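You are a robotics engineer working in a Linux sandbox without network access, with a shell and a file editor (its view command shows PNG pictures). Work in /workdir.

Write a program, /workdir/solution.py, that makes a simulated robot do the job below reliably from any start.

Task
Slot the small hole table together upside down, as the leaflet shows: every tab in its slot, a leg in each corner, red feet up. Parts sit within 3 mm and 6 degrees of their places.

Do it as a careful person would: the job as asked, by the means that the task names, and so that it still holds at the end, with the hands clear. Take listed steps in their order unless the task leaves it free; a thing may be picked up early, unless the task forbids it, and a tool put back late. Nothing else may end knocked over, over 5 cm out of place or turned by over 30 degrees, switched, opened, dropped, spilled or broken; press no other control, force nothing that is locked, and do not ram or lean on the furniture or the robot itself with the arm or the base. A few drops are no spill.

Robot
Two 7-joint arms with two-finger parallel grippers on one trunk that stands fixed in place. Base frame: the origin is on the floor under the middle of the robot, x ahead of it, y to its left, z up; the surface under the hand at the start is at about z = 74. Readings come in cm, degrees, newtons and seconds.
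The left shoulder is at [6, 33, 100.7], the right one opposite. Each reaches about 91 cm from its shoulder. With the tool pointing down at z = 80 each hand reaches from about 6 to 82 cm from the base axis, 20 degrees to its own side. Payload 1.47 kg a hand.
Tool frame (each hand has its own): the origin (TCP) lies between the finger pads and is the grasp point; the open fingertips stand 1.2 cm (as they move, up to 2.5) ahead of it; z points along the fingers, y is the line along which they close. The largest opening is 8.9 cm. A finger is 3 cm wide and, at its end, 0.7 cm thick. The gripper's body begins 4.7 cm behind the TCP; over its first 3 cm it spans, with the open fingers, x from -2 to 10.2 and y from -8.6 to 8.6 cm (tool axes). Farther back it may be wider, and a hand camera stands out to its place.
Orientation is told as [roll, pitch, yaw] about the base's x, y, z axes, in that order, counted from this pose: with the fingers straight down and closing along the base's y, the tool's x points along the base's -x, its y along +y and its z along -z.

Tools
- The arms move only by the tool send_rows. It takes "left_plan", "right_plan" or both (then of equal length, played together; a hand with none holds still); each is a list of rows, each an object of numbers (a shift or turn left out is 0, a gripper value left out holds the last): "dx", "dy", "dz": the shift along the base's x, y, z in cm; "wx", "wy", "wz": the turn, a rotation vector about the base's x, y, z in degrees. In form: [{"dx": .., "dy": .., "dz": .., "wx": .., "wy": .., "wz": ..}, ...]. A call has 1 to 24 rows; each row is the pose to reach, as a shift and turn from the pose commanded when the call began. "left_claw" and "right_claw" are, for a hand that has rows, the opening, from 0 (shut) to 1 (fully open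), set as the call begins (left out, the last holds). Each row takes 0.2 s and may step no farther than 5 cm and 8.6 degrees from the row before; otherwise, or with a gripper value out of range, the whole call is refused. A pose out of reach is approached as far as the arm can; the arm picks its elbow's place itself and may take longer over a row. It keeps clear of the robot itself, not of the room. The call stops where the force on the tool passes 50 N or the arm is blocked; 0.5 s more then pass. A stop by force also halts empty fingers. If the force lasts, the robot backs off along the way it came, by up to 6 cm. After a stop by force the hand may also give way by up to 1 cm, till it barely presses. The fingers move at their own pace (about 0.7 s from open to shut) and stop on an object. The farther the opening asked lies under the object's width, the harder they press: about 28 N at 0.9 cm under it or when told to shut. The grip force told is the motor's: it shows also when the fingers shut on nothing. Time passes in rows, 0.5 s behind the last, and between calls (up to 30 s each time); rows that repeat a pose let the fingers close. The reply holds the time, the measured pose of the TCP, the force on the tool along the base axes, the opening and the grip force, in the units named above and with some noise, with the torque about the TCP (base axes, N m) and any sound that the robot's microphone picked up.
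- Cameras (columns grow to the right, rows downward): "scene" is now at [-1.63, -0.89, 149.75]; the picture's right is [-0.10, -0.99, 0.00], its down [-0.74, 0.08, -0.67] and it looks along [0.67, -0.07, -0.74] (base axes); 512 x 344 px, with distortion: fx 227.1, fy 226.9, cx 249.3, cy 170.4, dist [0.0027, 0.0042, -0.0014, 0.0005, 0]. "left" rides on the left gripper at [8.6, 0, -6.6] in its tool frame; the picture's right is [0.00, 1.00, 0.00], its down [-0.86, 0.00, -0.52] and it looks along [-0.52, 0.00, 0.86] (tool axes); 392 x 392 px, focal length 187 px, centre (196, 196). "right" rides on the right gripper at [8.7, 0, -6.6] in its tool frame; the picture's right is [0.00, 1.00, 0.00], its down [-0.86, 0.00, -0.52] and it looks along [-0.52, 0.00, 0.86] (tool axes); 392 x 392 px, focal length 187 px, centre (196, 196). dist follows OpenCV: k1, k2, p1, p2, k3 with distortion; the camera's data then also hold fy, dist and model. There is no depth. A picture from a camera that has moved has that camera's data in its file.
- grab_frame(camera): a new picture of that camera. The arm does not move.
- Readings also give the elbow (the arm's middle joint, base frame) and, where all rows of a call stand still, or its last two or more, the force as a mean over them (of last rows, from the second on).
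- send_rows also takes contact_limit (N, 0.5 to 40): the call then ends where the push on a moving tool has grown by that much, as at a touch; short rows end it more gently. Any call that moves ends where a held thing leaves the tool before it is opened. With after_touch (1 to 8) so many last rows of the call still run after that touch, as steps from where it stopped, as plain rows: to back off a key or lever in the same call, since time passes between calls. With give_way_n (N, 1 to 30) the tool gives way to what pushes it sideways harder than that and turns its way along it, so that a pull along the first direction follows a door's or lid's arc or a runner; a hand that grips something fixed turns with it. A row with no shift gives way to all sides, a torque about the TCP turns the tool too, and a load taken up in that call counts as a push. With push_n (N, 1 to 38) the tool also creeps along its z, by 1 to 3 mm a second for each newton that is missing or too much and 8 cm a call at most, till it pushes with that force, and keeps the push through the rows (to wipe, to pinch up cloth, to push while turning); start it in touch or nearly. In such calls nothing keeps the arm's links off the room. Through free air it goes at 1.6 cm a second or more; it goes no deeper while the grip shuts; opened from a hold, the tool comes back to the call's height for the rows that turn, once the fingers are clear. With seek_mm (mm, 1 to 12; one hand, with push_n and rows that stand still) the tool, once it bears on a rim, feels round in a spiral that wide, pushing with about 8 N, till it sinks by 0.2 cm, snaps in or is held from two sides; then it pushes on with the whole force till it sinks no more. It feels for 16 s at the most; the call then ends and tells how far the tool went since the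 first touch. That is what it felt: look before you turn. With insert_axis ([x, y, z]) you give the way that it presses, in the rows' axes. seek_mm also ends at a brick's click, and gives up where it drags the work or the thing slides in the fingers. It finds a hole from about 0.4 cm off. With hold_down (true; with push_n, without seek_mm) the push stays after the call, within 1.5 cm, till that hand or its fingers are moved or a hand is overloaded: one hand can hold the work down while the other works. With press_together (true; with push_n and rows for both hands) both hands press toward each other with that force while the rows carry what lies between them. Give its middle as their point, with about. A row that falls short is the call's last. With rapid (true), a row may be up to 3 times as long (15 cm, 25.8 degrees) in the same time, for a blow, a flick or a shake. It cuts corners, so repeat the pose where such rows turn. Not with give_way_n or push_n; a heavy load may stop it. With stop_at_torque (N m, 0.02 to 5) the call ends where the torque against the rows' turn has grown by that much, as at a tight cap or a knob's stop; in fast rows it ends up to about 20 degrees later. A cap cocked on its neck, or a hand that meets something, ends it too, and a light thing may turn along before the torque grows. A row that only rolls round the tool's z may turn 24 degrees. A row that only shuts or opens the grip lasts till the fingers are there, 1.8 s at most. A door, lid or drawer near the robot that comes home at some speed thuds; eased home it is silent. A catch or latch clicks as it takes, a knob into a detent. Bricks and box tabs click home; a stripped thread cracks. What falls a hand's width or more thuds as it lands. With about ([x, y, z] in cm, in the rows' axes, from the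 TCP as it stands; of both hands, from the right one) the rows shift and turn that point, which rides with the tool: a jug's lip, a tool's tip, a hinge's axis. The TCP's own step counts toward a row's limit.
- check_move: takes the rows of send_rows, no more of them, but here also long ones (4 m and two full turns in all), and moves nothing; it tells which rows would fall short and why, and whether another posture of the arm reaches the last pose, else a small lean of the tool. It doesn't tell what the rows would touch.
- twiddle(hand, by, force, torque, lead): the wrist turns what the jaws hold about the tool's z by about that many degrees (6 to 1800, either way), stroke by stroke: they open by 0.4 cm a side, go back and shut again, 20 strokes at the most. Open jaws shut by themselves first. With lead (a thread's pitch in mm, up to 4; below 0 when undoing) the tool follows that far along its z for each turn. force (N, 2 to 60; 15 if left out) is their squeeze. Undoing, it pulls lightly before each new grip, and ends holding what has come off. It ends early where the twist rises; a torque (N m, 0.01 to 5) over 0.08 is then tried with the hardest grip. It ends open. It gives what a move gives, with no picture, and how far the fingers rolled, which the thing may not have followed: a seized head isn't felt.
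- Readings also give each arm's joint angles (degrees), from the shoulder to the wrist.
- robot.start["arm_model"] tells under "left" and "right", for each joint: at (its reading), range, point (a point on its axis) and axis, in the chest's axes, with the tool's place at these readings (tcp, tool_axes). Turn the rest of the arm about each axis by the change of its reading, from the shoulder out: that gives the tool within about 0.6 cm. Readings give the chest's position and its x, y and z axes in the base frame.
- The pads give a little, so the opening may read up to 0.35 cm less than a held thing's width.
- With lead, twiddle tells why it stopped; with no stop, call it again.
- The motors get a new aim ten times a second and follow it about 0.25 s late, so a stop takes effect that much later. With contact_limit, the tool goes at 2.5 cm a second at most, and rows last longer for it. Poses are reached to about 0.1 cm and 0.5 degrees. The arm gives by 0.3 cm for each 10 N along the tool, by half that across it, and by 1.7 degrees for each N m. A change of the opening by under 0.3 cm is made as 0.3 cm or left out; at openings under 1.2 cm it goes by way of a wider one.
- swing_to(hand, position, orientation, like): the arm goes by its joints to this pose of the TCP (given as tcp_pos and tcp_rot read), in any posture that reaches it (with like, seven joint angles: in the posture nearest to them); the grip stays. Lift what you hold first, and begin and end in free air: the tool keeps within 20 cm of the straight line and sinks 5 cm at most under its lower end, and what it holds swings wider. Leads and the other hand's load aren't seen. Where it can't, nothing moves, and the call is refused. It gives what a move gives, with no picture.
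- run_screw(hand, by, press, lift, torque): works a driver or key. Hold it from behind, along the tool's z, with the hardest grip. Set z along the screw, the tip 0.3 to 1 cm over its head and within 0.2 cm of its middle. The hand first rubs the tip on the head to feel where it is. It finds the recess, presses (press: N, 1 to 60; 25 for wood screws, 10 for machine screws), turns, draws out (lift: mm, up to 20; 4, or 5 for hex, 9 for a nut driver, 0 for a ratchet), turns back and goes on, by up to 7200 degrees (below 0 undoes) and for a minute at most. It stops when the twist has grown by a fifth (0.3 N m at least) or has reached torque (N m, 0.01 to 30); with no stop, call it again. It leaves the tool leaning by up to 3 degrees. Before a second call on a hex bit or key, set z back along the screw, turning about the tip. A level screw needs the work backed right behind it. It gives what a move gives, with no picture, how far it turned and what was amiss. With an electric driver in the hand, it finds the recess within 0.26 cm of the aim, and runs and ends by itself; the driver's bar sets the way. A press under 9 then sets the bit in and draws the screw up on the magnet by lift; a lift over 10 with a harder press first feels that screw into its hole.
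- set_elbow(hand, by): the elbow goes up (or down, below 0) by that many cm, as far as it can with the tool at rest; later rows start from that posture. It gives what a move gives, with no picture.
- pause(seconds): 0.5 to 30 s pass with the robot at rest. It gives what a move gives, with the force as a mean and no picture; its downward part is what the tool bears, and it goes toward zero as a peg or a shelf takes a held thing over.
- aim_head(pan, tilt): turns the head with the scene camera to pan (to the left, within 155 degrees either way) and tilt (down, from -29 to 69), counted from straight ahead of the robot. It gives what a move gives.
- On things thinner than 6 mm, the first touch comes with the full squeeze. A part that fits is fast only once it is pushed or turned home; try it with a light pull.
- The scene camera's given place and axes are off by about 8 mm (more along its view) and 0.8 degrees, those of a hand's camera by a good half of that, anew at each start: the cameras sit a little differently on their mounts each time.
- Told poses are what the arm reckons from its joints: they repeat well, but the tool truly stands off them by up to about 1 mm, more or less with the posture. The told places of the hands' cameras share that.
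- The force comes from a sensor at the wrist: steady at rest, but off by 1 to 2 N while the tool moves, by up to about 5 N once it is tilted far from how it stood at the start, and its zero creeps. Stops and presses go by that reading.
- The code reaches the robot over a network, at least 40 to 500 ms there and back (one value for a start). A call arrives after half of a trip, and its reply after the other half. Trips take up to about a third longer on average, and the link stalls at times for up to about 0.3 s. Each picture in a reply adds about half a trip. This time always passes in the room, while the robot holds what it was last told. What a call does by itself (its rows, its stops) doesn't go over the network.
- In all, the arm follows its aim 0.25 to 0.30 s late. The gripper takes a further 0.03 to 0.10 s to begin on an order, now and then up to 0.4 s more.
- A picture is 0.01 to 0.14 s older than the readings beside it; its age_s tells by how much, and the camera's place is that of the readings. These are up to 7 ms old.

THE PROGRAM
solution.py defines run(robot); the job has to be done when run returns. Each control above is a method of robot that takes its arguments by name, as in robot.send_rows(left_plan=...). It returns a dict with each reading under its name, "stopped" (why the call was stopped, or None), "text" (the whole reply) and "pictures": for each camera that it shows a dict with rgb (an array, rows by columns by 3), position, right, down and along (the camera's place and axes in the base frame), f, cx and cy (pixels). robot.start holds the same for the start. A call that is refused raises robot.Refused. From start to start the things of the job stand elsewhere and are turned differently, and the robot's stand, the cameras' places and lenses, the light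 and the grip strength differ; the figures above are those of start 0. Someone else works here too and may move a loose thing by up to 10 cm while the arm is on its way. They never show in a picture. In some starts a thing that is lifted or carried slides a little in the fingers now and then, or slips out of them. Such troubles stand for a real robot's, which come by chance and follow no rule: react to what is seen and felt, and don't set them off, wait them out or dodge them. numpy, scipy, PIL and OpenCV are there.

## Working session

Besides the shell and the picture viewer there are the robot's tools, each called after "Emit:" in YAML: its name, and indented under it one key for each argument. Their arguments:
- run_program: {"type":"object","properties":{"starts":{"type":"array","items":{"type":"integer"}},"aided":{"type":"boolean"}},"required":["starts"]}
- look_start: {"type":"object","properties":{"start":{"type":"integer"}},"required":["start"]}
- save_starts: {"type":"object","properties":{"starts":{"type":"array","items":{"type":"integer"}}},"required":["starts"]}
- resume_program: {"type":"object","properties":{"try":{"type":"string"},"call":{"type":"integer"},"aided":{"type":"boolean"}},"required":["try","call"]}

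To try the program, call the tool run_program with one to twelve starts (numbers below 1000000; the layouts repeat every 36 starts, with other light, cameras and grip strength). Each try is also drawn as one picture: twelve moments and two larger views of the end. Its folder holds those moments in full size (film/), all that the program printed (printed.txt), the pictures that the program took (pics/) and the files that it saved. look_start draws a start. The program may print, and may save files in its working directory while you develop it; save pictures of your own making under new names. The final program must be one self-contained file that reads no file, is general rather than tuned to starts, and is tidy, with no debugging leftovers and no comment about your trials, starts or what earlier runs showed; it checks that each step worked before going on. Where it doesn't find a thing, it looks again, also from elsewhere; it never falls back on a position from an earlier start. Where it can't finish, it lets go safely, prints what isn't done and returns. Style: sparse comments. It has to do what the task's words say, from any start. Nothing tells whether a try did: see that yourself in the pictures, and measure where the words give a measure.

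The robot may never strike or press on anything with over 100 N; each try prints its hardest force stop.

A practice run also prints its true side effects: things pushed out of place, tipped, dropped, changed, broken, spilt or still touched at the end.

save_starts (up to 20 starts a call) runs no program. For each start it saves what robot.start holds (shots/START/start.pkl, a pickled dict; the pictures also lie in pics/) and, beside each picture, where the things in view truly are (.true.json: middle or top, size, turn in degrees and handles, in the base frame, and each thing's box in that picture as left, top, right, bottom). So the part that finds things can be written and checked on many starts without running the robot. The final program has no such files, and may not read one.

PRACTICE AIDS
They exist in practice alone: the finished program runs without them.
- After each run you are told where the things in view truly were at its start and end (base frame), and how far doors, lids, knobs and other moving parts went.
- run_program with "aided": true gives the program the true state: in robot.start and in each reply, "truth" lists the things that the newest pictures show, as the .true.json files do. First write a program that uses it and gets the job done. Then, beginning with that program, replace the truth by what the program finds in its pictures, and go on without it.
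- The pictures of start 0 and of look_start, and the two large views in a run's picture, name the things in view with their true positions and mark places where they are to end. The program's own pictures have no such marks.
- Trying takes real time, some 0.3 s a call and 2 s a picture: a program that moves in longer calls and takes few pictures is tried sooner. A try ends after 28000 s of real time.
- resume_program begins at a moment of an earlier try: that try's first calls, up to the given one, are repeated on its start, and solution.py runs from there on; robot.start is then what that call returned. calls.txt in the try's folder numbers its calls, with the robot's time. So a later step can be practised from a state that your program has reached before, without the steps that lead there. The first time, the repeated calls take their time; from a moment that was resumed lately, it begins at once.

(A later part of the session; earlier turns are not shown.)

```bash
cd /workdir && ls && cat src/00_head.py && cat src/20_arm.py
```

```text
__pycache__
build.sh
dev2.py
devlib.py
devtail.py
e1.py
e2.py
e3.py
exp1.py
lib.py
mont.py
pics
runs
shots
solution.py
src
start0
t1.py
t2.py
t3.py
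t4.py
t5.py
t6.py
t7.py
tab.py
up.py
v
vt.py
"""Slots the small hole table together upside down: ribs, aprons, then legs.

Lengths are in cm, angles in degrees. Poses are 4x4 matrices in the base frame.
A hand's frame has z toward the wrist and x away from its camera; a part's
frame lies in the middle of its top, with z up and x along its length.
"""
import collections
import itertools

import cv2
import numpy as np
from scipy import fft
from scipy.ndimage import map_coordinates
from scipy.spatial.transform import Rotation

TABLE = 74.0
PLATE_HALF = (12.8, 10.3)
PLATE_THICK = 0.6
STRIP_THICK, STRIP_BODY, TAB = 0.4, 4.5, 0.5
RACK_TOP = 5.4
LEG_SIDE, LEG_BODY, FOOT_RADIUS, FOOT = 4.0, 10.4, 1.6, 0.6

# Half length, tab middle and half length, hole radius and middles, notch middle and edge.
STRIPS = {
    'long rib': (11.75, 4.0, 1.2, 1.18, (-4, 0, 4), 7.5, 'top'),
    'cross rib': (9.25, 2.4, 1.0, 1.18, (0,), 5.0, 'bottom'),
    'long apron': (12.2, 8.2, 1.2, 0.78, (-10, -5, 0, 5, 10), None, None),
    'short apron': (9.25, 5.6, 1.0, 0.78, (-7.5, -2.5, 2.5, 7.5), None, None),
}

# The leaflet's steps in order: each part's places on the plate as x, y, yaw.
STEPS = {
    'long rib': [(0, 5.0, 0), (0, -5.0, 0)],
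    'cross rib': [(7.5, 0, 90), (-7.5, 0, 90)],
    'long apron': [(0, 9.52, 0), (0, -9.52, 0)],
    'short apron': [(12.02, 0, 90), (-12.02, 0, 90)],
    'leg': [(x, y, 0) for x in (9.76, -9.76) for y in (7.26, -7.26)],
}


# ---------------------------------------------------------------- geometry

def frame(x=0.0, y=0.0, z=0.0, yaw=0.0, tilt=0.0, roll=0.0):
    (ca, cb, cc), (sa, sb, sc) = (f(np.radians([yaw, tilt, roll])) for f in (np.cos, np.sin))
    return np.array([[ca * cb, ca * sb * sc - sa * cc, ca * sb * cc + sa * sc, x],
                     [sa * cb, sa * sb * sc + ca * cc, sa * sb * cc - ca * sc, y],
                     [-sb, cb * sc, cb * cc, z],
                     [0, 0, 0, 1]])


def angles(pose):
    """Yaw, tilt and roll, as frame takes them."""
    return np.degrees([np.arctan2(pose[1, 0], pose[0, 0]), -np.arcsin(np.clip(pose[2, 0], -1, 1)),
                       np.arctan2(pose[2, 1], pose[2, 2])])


def heading(pose):
    return angles(pose)[0]


def wrap(angle, period=360):
    return (angle + period / 2) % period - period / 2


def inverse(pose):
    out = np.eye(4)
    out[:3, :3] = pose[:3, :3].T
    out[:3, 3] = -pose[:3, 3] @ pose[:3, :3]
    return out


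def apply(pose, points):
    return np.asarray(points, float) @ pose[:3, :3].T + pose[:3, 3]


def shifted(pose, x=0.0, y=0.0, z=0.0):
    return frame(x, y, z) @ pose


def turn_between(a, b):
    """Rotation vector, about the base's axes, that takes pose a to pose b."""
    return Rotation.from_matrix(b[:3, :3] @ a[:3, :3].T).as_rotvec(degrees=True)


def distance(a, b):
    return np.linalg.norm(a[:3, 3] - b[:3, 3])


def box(pose, xs, ys, zs):
    """A box as its centre's pose, with its half sizes in the last row."""
    low, high = np.sort([xs, ys, zs]).T
    out = pose @ frame(*(low + high) / 2)
    out[3, :3] = (high - low) / 2
    return out


def carried(pose, boxes):
    """Boxes given in the frame of pose, in the base frame."""
    out = np.array(boxes, float)
    out[:, :3] = pose[:3, :3] @ out[:, :3]
    out[:, :3, 3] += pose[:3, 3]
    return out


def clearance(first, second):
    """Least gap between two sets of boxes, by separating axes; below 0 where they overlap."""
    if not len(first) or not len(second):
        return np.inf
    a, b = (np.array(side, float) for side in (first, second))
    a, b = np.repeat(a, len(b), 0), np.tile(b, (len(a), 1, 1))
    sides_a, sides_b = (side[:, :3, :3].transpose(0, 2, 1) for side in (a, b))
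    crossed = np.cross(sides_a[:, :, None], sides_b[:, None]).reshape(-1, 9, 3)
    axes = np.concatenate([sides_a, sides_b, crossed], 1)
    length = np.linalg.norm(axes, axis=2)
    gaps = np.abs(axes @ (a - b)[:, :3, 3:])
    for side in (a, b):
        gaps -= np.abs(axes @ side[:, :3, :3]) @ side[:, 3, :3, None]
    return np.where(length > 1e-3, gaps[..., 0] / np.maximum(length, 1e-3), -np.inf).max(1).min()


def hidden(eye, points, boxes):
    """Which points have a box between them and the eye."""
    out = np.zeros(len(points), bool)
    for b in boxes:
        start = (eye - b[:3, 3]) @ b[:3, :3]
        ray = (points - eye) @ b[:3, :3] + 1e-9
        near, far = (-b[3, :3] - start) / ray, (b[3, :3] - start) / ray
        enter, leave = np.minimum(near, far).max(1), np.maximum(near, far).min(1)
        out |= (enter < leave) & (enter < 0.995) & (enter > 0)
    return out


# ---------------------------------------------------------------- shapes

def line(a, b, spacing=0.6):
    """Samples along a flat outline that has its material on the left: x, y and direction."""
    a, b = np.array(a, float), np.array(b, float)
    length = np.linalg.norm(b - a)
    count = max(1, round(length / spacing) - 1)
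    share = np.arange(1, count + 1)[:, None] / (count + 1)
    return np.c_[a + share * (b - a), np.tile((b - a) / length, (count, 1))]


def path(*corners):
    return np.vstack([line(a, b) for a, b in zip(corners, corners[1:])])


def rectangle(x, y, half_x, half_y, hole=False):
    corners = [(x + i * half_x, y + j * half_y) for i, j in ((-1, -1), (1, -1), (1, 1), (-1, 1), (-1, -1))]
    return path(*corners[::-1 if hole else 1])


def circle(x, y, radius, hole=False, count=12):
    angle = np.arange(count) * 2 * np.pi / count
    sense = -1 if hole else 1
    return np.c_[x + radius * np.cos(angle), y + radius * np.sin(angle),
                 -sense * np.sin(angle), sense * np.cos(angle)]


def extrude(outline, face, depth, shown=(1, 0, 1)):
    """Edge samples of an outline on a face: point, direction, the normals of face and wall, the
    wall's depth, and whether the edge shows when the eye sees the face, the wall, or both."""
    count = len(outline)
    flat = np.zeros((count, 1))
    along = np.c_[outline[:, 2:], flat] @ face[:3, :3].T
    normal = np.tile(face[:3, 2], (count, 1))
    return np.c_[apply(face, np.c_[outline[:, :2], flat]), along, normal, np.cross(along, normal),
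                 flat + depth, flat, flat + shown]


def plate_edges():
    cuts = [circle(x, y, 0.78, True) for x in (-10, -5, 0, 5, 10) for y in (-7.5, -2.5, 2.5, 7.5)]
    for kind, (_, tab, half, *_) in STRIPS.items():
        for (x, y, yaw), side in itertools.product(STEPS[kind], (-tab, tab)):
            cuts.append(rectangle(x, side, 0.23, half, True) if yaw else rectangle(side, y, half, 0.23, True))
    return extrude(np.vstack(cuts + [rectangle(0, 0, *PLATE_HALF)]), frame(), PLATE_THICK)


def strip_edges(kind):
    end, tab, half, radius, holes, notch, edge = STRIPS[kind]
    low, middle, gap = -STRIP_BODY, -STRIP_BODY / 2, 0.25
    top, bottom = [(end, 0), (0, 0)], [(0, low), (tab - half, low), (tab - half, low - TAB),
                                       (tab + half, low - TAB), (tab + half, low), (end, low)]
    if edge == 'top':
        top[1:1] = [(notch + gap, 0), (notch + gap, middle), (notch - gap, middle), (notch - gap, 0)]
    if edge == 'bottom':
        bottom[-1:-1] = [(notch - gap, low), (notch - gap, middle), (notch + gap, middle), (notch + gap, low)]
    right = path(*bottom, *top)
    outline = np.vstack([right, right * [-1, 1, 1, -1]])
    cuts = np.vstack([circle(x, middle, radius, True) for x in holes])
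    faces = [frame(yaw=yaw) @ frame(y=-STRIP_THICK / 2, roll=90) for yaw in (0, 180)]
    ends = np.vstack([line((x, -np.sign(x) * 0.2), (x, np.sign(x) * 0.2), 0.1) for x in (end, -end)])
    return np.vstack([extrude(ends, frame(), 0)] + [extrude(cuts, face, STRIP_THICK) for face in faces]
                     + [extrude(outline, face, STRIP_THICK, (1, 1, 1)) for face in faces])


def leg_edges():
    half, contour = LEG_SIDE / 2 - 0.085, (1, 1, 0)
    side = path((-half, -LEG_BODY), (half, -LEG_BODY), (half, 0), (-half, 0))
    faces = [frame(yaw=yaw) @ frame(y=-half, z=-FOOT, roll=90) for yaw in (0, 90, 180, 270)]
    foot = circle(0, 0, FOOT_RADIUS, count=20)
    return np.vstack([extrude(foot, frame(z=-0.1), 0, (1, 0, 0)), extrude(foot, frame(z=-FOOT), 0, (0, 1, 1))]
                     + [extrude(side, face, LEG_SIDE, contour) for face in faces])


EDGES = {'plate': plate_edges(), 'leg': leg_edges(), **{kind: strip_edges(kind) for kind in STRIPS}}


class Part:
    def __init__(self, kind, pose):
        self.kind, self.pose = kind, pose
        self.thickness = LEG_SIDE if kind == 'leg' else STRIP_THICK

    @property
    def box(self):
        if self.kind == 'plate':
            (x, y), depth = PLATE_HALF, PLATE_THICK
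        elif self.kind == 'leg':
            x, y, depth = LEG_SIDE / 2, LEG_SIDE / 2, LEG_BODY + FOOT
        else:
            x, y, depth = STRIPS[self.kind][0], STRIP_THICK / 2, STRIP_BODY + TAB
        return box(self.pose, (-x, x), (-y, y), (-depth, 0))


def fingertip(opening):
    return np.interp(opening, (0, 4.3, 7.3, 8.9), (2.44, 2.2, 1.75, 1.23))


def gripper_boxes(opening):
    half, tip, here = opening / 2, -fingertip(opening), frame()
    wide = 6 + 0.3 * opening
    camera = box(here, (-10.2, -3.8), (-4.5, 4.5), (4.7, 9))
    boxes = [camera, box(here, (-2.2, 2.2), (-wide, wide), (4.7, 9)), box(here, (-3.8, 0), (-6, 6), (5.2, 9)),
             box(here, (-4.5, 4.5), (-6.5, 6.5), (8, 30))]
    for side in (-1, 1):
        boxes.append(box(here, (-1.5, 1.5), (side * half, side * (half + 1)), (tip, tip + 3)))
        boxes.append(box(here, (-1.6, 1.6), (side * half, side * (half + 2.4)), (tip + 3, 4.8)))
    return np.array(boxes)


# ---------------------------------------------------------------- arms

ROW_KEYS = ('dx', 'dy', 'dz', 'wx', 'wy', 'wz')
FULL_OPENING = 8.9
ARM_LENGTH, WRIST_BACK, WRIST_ASIDE = 64.9, 24.7, 7.6
CAMERA = frame(-8.6, 0, 6.6)


class Trouble(Exception):
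    """A step that can't be done as things stand."""


class Dropped(Trouble):
    """The part has left the fingers."""


class Hand:
    def __init__(self, robot, side):
        self.robot, self.side = robot, side
        self.outward = 1 if side == 'left' else -1
        self.shoulder = np.add(robot.start['chest position'], robot.start['arm_model'][side]['point'][0])
        self.home = frame(*self.shoulder[:2] + (32, 15 * self.outward), TABLE + 38, 180 + 20 * self.outward)
        self.mount = np.zeros(6)
        self.held = None
        self.read(robot.start)
        self.aim = self.pose

    def read(self, reply):
        roll, tilt, yaw = reply[self.side + '_tcp_rot']
        self.pose = frame(*reply[self.side + '_tcp_pos'], yaw, tilt, roll)
        self.force = np.array(reply[self.side + '_contact_force'])
        self.torque = np.array(reply[self.side + '_torque'])
        self.width = reply[self.side + '_grip_width']
        self.joints = np.array(reply[self.side + '_joint angles'])
        self.stopped = reply['stopped']

    def bearing(self, pose):
        x, y, _ = apply(pose, (0, 0, WRIST_BACK)) - self.shoulder
        return np.degrees(np.arctan2(y, x))

    def reserve(self, pose):
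        """How far inside its reach the arm is at a pose; below 0 outside, or where the wrist would wind up."""
        x, y, z = apply(inverse(pose), self.shoulder) - (0, 0, WRIST_BACK)
        stretch = np.hypot(z, np.hypot(x, y) - WRIST_ASIDE)
        winding = abs(wrap(heading(pose) - self.bearing(pose) - 180))
        return min(ARM_LENGTH - stretch, stretch - 22, (125 - winding) / 3)

    def way(self, start, goal, step=4.5, turn=8):
        """Poses from start to goal; the hand turns the way round that doesn't wind up its wrist."""
        ends = np.array([np.r_[pose[:3, 3], angles(pose)] for pose in (start, goal)])
        if np.linalg.norm(turn_between(start, goal)) > 30:
            for end, pose in zip(ends, (start, goal)):
                end[3] = self.bearing(pose) + (end[3] - self.bearing(pose)) % 360
        else:
            ends[1, 3:] = ends[0, 3:] + wrap(ends[1, 3:] - ends[0, 3:])
        for count in itertools.count(max(1, int(np.ceil(distance(start, goal) / step)))):
            poses = [frame(*values) for values in np.linspace(*ends, count + 1)]
            if all(np.linalg.norm(turn_between(*pair)) <= turn for pair in zip(poses, poses[1:])):
                return poses[1:]

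    def play(self, poses, opening=None, **options):
        """Goes through poses, counted from the last aim. Returns whether it got through."""
        if opening is not None:
            options[self.side + '_claw'] = min(1.0, opening / FULL_OPENING)
        for first in range(0, len(poses), 24):
            rows = [np.r_[(pose - self.aim)[:3, 3], turn_between(self.aim, pose)] for pose in poses[first:first + 24]]
            options[self.side + '_plan'] = [dict(zip(ROW_KEYS, row.tolist())) for row in rows]
            self.read(self.robot.send_rows(**options))
            self.aim = self.pose if self.stopped else poses[first + len(rows) - 1]
            if self.held and self.width < self.held.thickness - 0.25:
                raise Dropped(f'the {self.held.kind} slipped out of the fingers')
            if self.stopped:
                return False
        return True

    def move(self, *goals, step=4.5, opening=None, **options):
        """Goes along straight lines, starting in free air."""
        self.aim = self.pose
        ends = (self.aim,) + goals
        poses = [pose for start, end in zip(ends, goals) for pose in self.way(start, end, step) + [end]]
        # The motors take whole steps of 1 mm and half a degree.
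        last = frame(*self.aim[:3, 3] + np.round((poses[-1] - self.aim)[:3, 3], 1))
        turn = np.round(2 * turn_between(self.aim, poses[-1])) / 2
        last[:3, :3] = Rotation.from_rotvec(turn, degrees=True).as_matrix() @ self.aim[:3, :3]
        return self.play(poses[:-2] + [last, last], opening, **options)

    def at(self, pose):
        return distance(self.pose, pose) < 0.4 and np.linalg.norm(turn_between(self.pose, pose)) < 2

    def swing(self, goal):
        """Goes by the joints into the posture with the elbow up."""
        yaw, tilt, roll = angles(goal).tolist()
        like = [-self.outward * self.bearing(goal) - 20, 30, 35, 100, -25, 60, 0]
        self.read(self.robot.swing_to(hand=self.side, position=goal[:3, 3].tolist(),
                                      orientation=[roll, tilt, yaw], like=[float(a) for a in like]))
        self.aim = self.pose

    def grip(self, opening):
        self.play([self.aim], opening)

    def rest(self, seconds=0.5):
        self.read(self.robot.pause(seconds=seconds))

    def load(self):
        """The held part in the base frame."""
        return Part(self.held.kind, self.pose @ self.held.pose)

    def boxes(self, pose=None):
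        boxes = list(gripper_boxes(self.width)) + ([self.held.box] if self.held else [])
        return carried(self.pose if pose is None else pose, boxes)

    def look(self):
        picture = self.robot.grab_frame(camera=self.side)['pictures'][self.side]
        return View(picture, self.mount, carried(self.pose, gripper_boxes(self.width)[1:]))

    def viewpoint(self, target, yaw, tilt, away):
        """A pose from which the camera sees target, drawn in toward the shoulder as far as needed."""
        pose = frame(*target, yaw, tilt) @ frame(tilt=-25) @ frame(z=away) @ frame(tilt=25) @ inverse(CAMERA)
        inward = (self.shoulder - pose[:3, 3])[:2]
        for _ in range(40):
            if self.reserve(pose) > 2:
                return pose
            pose = shifted(pose, *inward / np.linalg.norm(inward))
        return None
```

```bash
cd /workdir && cat src/10_vision.py
```

```text
# ---------------------------------------------------------------- vision

def directions(picture):
    """Edge directions as complex numbers of twice their normal's angle, from 0 (faint) to 1 in size."""
    slope = cv2.Sobel(picture, -1, 1, 0) + 1j * cv2.Sobel(picture, -1, 0, 1)
    return (slope ** 2).sum(2) / ((np.abs(slope) ** 2).sum(2) + 70 ** 2)


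class View:
    """A picture with its camera. mount holds that camera's offset from its told place."""

    def __init__(self, picture, mount=None, blockers=()):
        self.rgb = np.asarray(picture['rgb'], np.float32)
        self.directions = directions(self.rgb)
        self.told = np.eye(4)
        axes = np.column_stack([picture[key] for key in ('right', 'down', 'along')])
        self.told[:3] = np.c_[Rotation.from_matrix(axes).as_matrix(), picture['position']]
        self.focal = np.array([picture['f'], picture.get('fy', picture['f'])])
        self.centre = np.array([picture['cx'], picture['cy']]) - 0.5
        self.radial = np.asarray(picture.get('dist', (0, 0)))[:2]
        self.mount = np.zeros(6) if mount is None else mount
        self.blockers = list(blockers)

    @property
    def pose(self):
        return self.told @ frame(*self.mount)

    def pixels(self, points):
        """Where points of the camera's frame fall in the picture."""
        flat = points[..., :2] / np.maximum(points[..., 2:], 0.1)
        square = np.minimum((flat ** 2).sum(-1, keepdims=True), 4)
        return flat * (1 + square * (self.radial[0] + square * self.radial[1])) * self.focal + self.centre

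    def project(self, points):
        return self.pixels(apply(inverse(self.pose), points))

    def on_level(self, pixel, z):
        pose = self.pose
        ray = pose[:3, :3] @ np.r_[(pixel - self.centre) / self.focal, 1]
        return pose[:3, 3] + ray * (z - pose[2, 3]) / min(ray[2], -1e-3)

    def shows(self, points, blockers=()):
        pixels = self.project(points)
        seen = ((pixels > 3) & (pixels < np.array(self.rgb.shape[1::-1]) - 4)).all(1)
        seen[seen] = ~hidden(self.pose[:3, 3], points[seen], self.blockers + list(blockers))
        return seen

    def colours(self, pixels):
        rows = np.clip(pixels, -9, 999).astype(np.float32).reshape(len(pixels), -1, 2)
        found = cv2.remap(self.rgb, rows, None, cv2.INTER_CUBIC, borderMode=cv2.BORDER_REPLICATE)
        return found.reshape(pixels.shape[:-1] + (3,))


class Sight:
    """The edges of a part that one view shows."""

    def __init__(self, view, part, blockers=()):
        edges = EDGES[part.kind]
        self.view = view
        to_camera = inverse(view.pose) @ part.pose
        sight = inverse(to_camera)[:3, 3] - edges[:, :3]
        face, wall = ((sight * edges[:, i:i + 3]).sum(1) > 0 for i in (6, 9))
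        self.edges = edges
        pixels, normals = self.normals(to_camera)
        below = view.pixels(apply(to_camera, edges[:, :3] - edges[:, 6:9] * edges[:, 12:13]))
        width = np.abs(((below - pixels) * normals).sum(1))
        keep = edges[np.arange(len(edges)), 13 + face + 2 * wall] > 0
        # A wall that is only a pixel wide blurs into its edge.
        keep &= ~(wall & (width > 0.3) & (width < 1.5))
        self.edges = edges[keep & view.shows(apply(part.pose, edges[:, :3]), blockers)]

    def normals(self, to_camera):
        pixels = self.view.pixels(apply(to_camera, self.edges[:, :3]))
        along = self.view.pixels(apply(to_camera, self.edges[:, :3] + 0.01 * self.edges[:, 3:6])) - pixels
        along /= np.linalg.norm(along, axis=1, keepdims=True) + 1e-12
        return pixels, along[:, ::-1] * [1, -1]

    def likeness(self, to_camera):
        """For each edge, from -1 to 1, how well the picture shows it right where it is expected."""
        pixels, normals = self.normals(to_camera)
        shown = map_coordinates(self.view.directions, pixels.T[::-1], order=1)
        return (shown * (normals @ [1, -1j]) ** 2).real

    def locate(self, to_camera, reach):
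        """Finds each edge within reach pixels of where it is expected."""
        self.found = np.zeros(len(self.edges), bool)
        self.pixels, self.across = self.normals(to_camera)
        if not len(self.edges):
            return
        steps = np.arange(-reach - 1, reach + 1.01, 0.25)
        grid = (self.pixels[:, None, None] + steps[:, None, None] * self.across[:, None, None]
                + np.array([[-1], [0], [1]]) * (self.across[:, ::-1] * [1, -1])[:, None, None])
        # Blur is even on both sides of an edge only in linear light.
        light = np.maximum(self.view.colours(grid).mean(2), 1) ** 2.2
        profile = light / (2.2 * light.mean((1, 2), keepdims=True) ** (1.2 / 2.2))
        slope, steps = np.linalg.norm(profile[:, 4:] - profile[:, :-4], axis=2), steps[2:-2]
        before, here, after = slope[:, :-2], slope[:, 1:-1], slope[:, 2:]
        merit = here * (here >= before) * (here > after) * np.exp(-(steps[1:-1] / reach) ** 2)
        best = np.arange(len(merit)), merit.argmax(1)
        bend = np.minimum(before[best] - 2 * here[best] + after[best], -1e-6)
        offset = steps[1:-1][best[1]] + 0.125 * (before[best] - after[best]) / bend
        self.found = merit[best] > 8
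        self.pixels = self.pixels + offset[:, None] * self.across

    def misses(self, to_camera):
        expected = self.view.pixels(apply(to_camera, self.edges[self.found, :3]))
        return ((self.pixels[self.found] - expected) * self.across[self.found]).sum(1)


def fit(sights, transforms, spread, reaches=(4, 3, 2, 1.5), located=False):
    """Finds the small offsets x, about spread in size, at which the part-to-camera transforms(x)
    lay the sights on their pictures. Returns x, and the share and count of edges that agree."""
    spread = np.asarray(spread, float)
    x = np.zeros(len(spread))

    def misses(offsets):
        return np.concatenate([s.misses(t) for s, t in zip(sights, transforms(offsets * spread))])

    for reach in reaches:
        if not located:
            for sight, transform in zip(sights, transforms(x * spread)):
                sight.locate(transform, reach)
        miss = misses(x)
        slopes = np.column_stack([(misses(x + d) - miss) / 0.01 for d in 0.01 * np.eye(len(x))])
        change = np.zeros(len(x))
        for _ in range(6):
            weight = 4 / (1 + ((miss + slopes @ change) / (0.2 * reach)) ** 2)
            weighted = slopes.T * weight
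            change = -np.linalg.solve(weighted @ slopes + np.eye(len(x)), weighted @ miss + x)
        x += change
    agree = int((np.abs(misses(x)) < 0.6).sum())
    return x * spread, agree / max(1, sum(len(s.edges) for s in sights)), agree


def refine(part, views, blockers=(), spread=(1, 1, 0.03, 8, 0, 0), reaches=(4, 3, 2, 1.5)):
    """Fits a part to views; spread tells how free it is along and about its own axes."""
    sights = [Sight(view, part, blockers) for view in views]
    starts = [inverse(view.pose) @ part.pose for view in views]
    x, support, count = fit(sights, lambda x: [start @ frame(*x) for start in starts], spread, reaches)
    out = Part(part.kind, part.pose @ frame(*x))
    out.support, out.count, out.sights = support, count, sights
    return out


class Area:
    """A level patch of the table, in square cells."""

    def __init__(self, xs, ys, cell=0.2):
        self.cell = cell
        self.points = np.stack(np.meshgrid(np.arange(*xs, cell), np.arange(*ys, cell)), -1)

    @classmethod
    def around(cls, pose, radius, cell=0.2):
        x, y = pose[:2, 3]
        return cls((x - radius, x + radius), (y - radius, y + radius), cell)

    def picture(self, view, z, blockers=()):
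        """The view as seen from straight above at height z, and which cells it shows."""
        points = np.dstack([self.points, np.full(self.points.shape[:2], z)])
        coarse = points[::3, ::3]
        seen = view.shows(coarse.reshape(-1, 3), blockers).reshape(coarse.shape[:2]).astype(np.uint8)
        seen = cv2.resize(seen, points.shape[1::-1], interpolation=cv2.INTER_NEAREST)
        return view.colours(view.project(points)), cv2.erode(seen, np.ones((5, 5))) > 0

    def directions(self, views, z, blockers=()):
        total, count = 0, 0
        for view in views:
            picture, seen = self.picture(view, z, blockers)
            total = total + seen * directions(picture)
            count = count + seen
        return total / np.maximum(count, 1)

    def search(self, views, z, outline, yaws, count, apart, blockers=()):
        """The poses at height z at which a flat outline lies best on the views' edges."""
        size = self.points.shape[:2]
        pad = int(np.abs(outline[:, :2]).max() * 1.5 / self.cell)
        shape = [fft.next_fast_len(n + pad) for n in size]
        spectrum = fft.fft2(self.directions(views, z, blockers).astype(np.complex64), shape)
        best, best_yaw = np.full(size, -1.0), np.zeros(size)
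        for yaw in yaws:
            spin = np.exp(1j * np.radians(yaw))
            at = -(outline[:, :2] @ [1, 1j]) * spin / self.cell
            stamp = np.zeros(shape, np.complex64)
            np.add.at(stamp, (np.rint(at.imag).astype(int), np.rint(at.real).astype(int)),
                      -np.conj((outline[:, 2:] @ [1, 1j]) * spin) ** 2 / len(outline))
            score = fft.ifft2(spectrum * fft.fft2(stamp)).real[:size[0], :size[1]]
            best_yaw[score > best] = yaw
            best = np.maximum(best, score)
        found = []
        for _ in range(count):
            cell = np.unravel_index(best.argmax(), size)
            pose = frame(*self.points[cell], z, best_yaw[cell])
            found.append((pose, best[cell]))
            local = np.abs((self.points - pose[:2, 3]) @ pose[:2, :2])
            best[(local < apart).all(2)] = -1
        return found

    def bare_table(self, views, blockers):
        """For each cell, how far it lies from anything that hasn't the table's colour."""
        votes = np.zeros(self.points.shape[:2])
        looked = votes > 0
        for view in views:
            picture, seen = self.picture(view, TABLE, blockers)
            tint = np.log(cv2.GaussianBlur(picture, (0, 0), 1).clip(0) + 8)
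            tint = tint[..., ::2] - tint[..., 1:2]
            warm = seen & (tint[..., 0] - tint[..., 1] > 0.3)
            if warm.sum() > 100:
                wood = (np.abs(tint - np.median(tint[warm], 0)) < (0.12, 0.2)).all(2)
                votes += seen * np.where(wood, 1.5, -1)
                looked |= seen
        points = np.c_[self.points.reshape(-1, 2), np.full(votes.size, TABLE + 0.3)]
        covered = np.zeros(votes.size, bool)
        for b in blockers:
            covered |= (np.abs((points - b[:3, 3]) @ b[:3, :3]) < b[3, :3] + 2).all(1)
        bare = (votes > 0) | covered.reshape(votes.shape)
        return cv2.distanceTransform(np.pad(bare, 1).astype(np.uint8), cv2.DIST_L2, 5)[1:-1, 1:-1] * self.cell

    def value(self, cells, points):
        index = (np.atleast_2d(points)[:, :2] - self.points[0, 0]) / self.cell
        return map_coordinates(cells, index.T[::-1], order=1)


def top_outline(kind, face=frame()):
    """The outline of the part's face that lies level on top when the part has the pose face."""
    edges = EDGES[kind]
    points, along = apply(face, edges[:, :3]), edges[:, 3:6] @ face[:3, :3].T
    keep = (np.abs(points[:, 2]) < 0.01) & (np.abs(along[:, 2]) < 0.01)
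    return np.c_[points[keep, :2], along[keep, :2]]


def find_plate(views, area, blockers=(), spread=(1, 1, 0.03, 8, 0, 0), fitted=()):
    """The plate, or None. fitted lists the parts in it as kind and pose on the plate."""
    fits = []
    for pose, _ in area.search(views, TABLE + PLATE_THICK, top_outline('plate'), range(0, 180, 2), 4, 2, blockers):
        plate = Part('plate', pose)
        for _ in range(2):
            standing = [Part(kind, plate.pose @ place).box for kind, place in fitted]
            plate = refine(plate, views, list(blockers) + standing, spread)
        fits.append(plate)
    best = max(fits, key=lambda plate: plate.count)
    return best if best.support > 0.6 and best.count > 60 else None


def calibrate(plates):
    """From one hand's separate fits of the resting plate: its camera's mount, and the plate."""
    sights = [plate.sights[0] for plate in plates]
    start = frame(*plates[0].pose[:2, 3], TABLE + PLATE_THICK, heading(plates[0].pose))
    starts = [start @ frame(yaw=180 * round((heading(plate.pose) - heading(start)) / 180)) for plate in plates]

    def transforms(x):
        return [inverse(sight.view.told @ frame(*x[:6])) @ shifted(pose, *x[6:9] + sag) @ frame(yaw=x[9])
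                for sight, pose, sag in zip(sights, starts, x[10:].reshape(-1, 3))]

    spread = [1, 1, 1, 1, 1, 1, 3, 3, 0.1, 3] + [0.03] * 3 * len(sights)
    x, support, _ = fit(sights, transforms, spread, (100, 10, 3, 1.5, 1.5), located=True)
    return x[:6], Part('plate', shifted(start, *x[6:9]) @ frame(yaw=x[9])), support


def red_spots(view):
    """The middles and areas, in pixels, of the picture's red patches."""
    red, green, blue = cv2.split(cv2.GaussianBlur(view.rgb, (0, 0), 0.8))
    mask = (red - np.maximum(green, blue)) > 0.28 * (red + green + blue + 30)
    _, _, stats, middles = cv2.connectedComponentsWithStats(mask.astype(np.uint8))
    return zip(middles[1:], stats[1:, cv2.CC_STAT_AREA])


def find_standing_legs(views, blockers=(), base=TABLE):
    top, legs = base + LEG_BODY + FOOT, []
    for view in views:
        eye = view.pose
        for middle, area in red_spots(view):
            spot = view.on_level(middle, top - FOOT / 4)
            ray = spot - eye[:3, 3]
            depth = ray @ eye[:3, 2]
            expected = np.pi * (FOOT_RADIUS * view.focal[0]) ** 2 * -ray[2] / depth ** 3
            if not 0.6 < area / expected < 2 or any(np.linalg.norm(leg.pose[:2, 3] - spot[:2]) < 2.5 for leg in legs):
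                continue
            fits = [refine(Part('leg', frame(*spot[:2], top, yaw)), views, blockers, (0.5, 0.5, 0.05, 10, 0, 0))
                    for yaw in range(0, 90, 15)]
            best = max(fits, key=lambda leg: leg.count)
            if best.support > 0.45 and best.count > 40:
                legs.append(best)
    return legs


def tell_strip(line_pose, views, kinds, blockers):
    """Which strip lies along that line, and where on it, going by holes, notches and ends."""
    best = None
    for kind in kinds:
        sights = [Sight(view, Part(kind, line_pose), blockers) for view in views]
        for sight in sights:
            sight.edges = sight.edges[np.abs(sight.edges[:, 3]) < 0.9]
        starts = [inverse(sight.view.pose) @ line_pose for sight in sights]
        for x in np.arange(-4, 4.01, 0.15):
            scores = np.concatenate([s.likeness(start @ frame(x)) for s, start in zip(sights, starts)])
            score = scores.sum() / (len(scores) + 20)
            if best is None or score > best.likeness:
                best = Part(kind, line_pose @ frame(x))
                best.likeness = score
    return best


def find_upright_strips(views, area, top, kinds, count, blockers=()):
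    """Strips that stand on edge with their top at that height, the clearest first."""
    found = area.search(views, top, top_outline('short apron'), np.arange(0, 180, 1.5), count, (14, 1.5), blockers)
    lines = [Part('short apron', pose) for pose, score in found if score > 0.4]
    strips = []
    for strip in lines:
        others = [other.box for other in lines if other is not strip] + list(blockers)
        strip = refine(strip, views, others, (0.01, 0.2, 0.05, 2, 0, 0), (2, 1.5))
        strip = tell_strip(strip.pose, views, kinds, others)
        strip.pose = refine(strip, views, others, (0.2, 0.2, 0.05, 2, 0, 0), (2, 1.5)).pose
        strips.append(strip)
    return sorted((strip for strip in strips if strip.likeness > 0.25), key=lambda strip: -strip.likeness)
```

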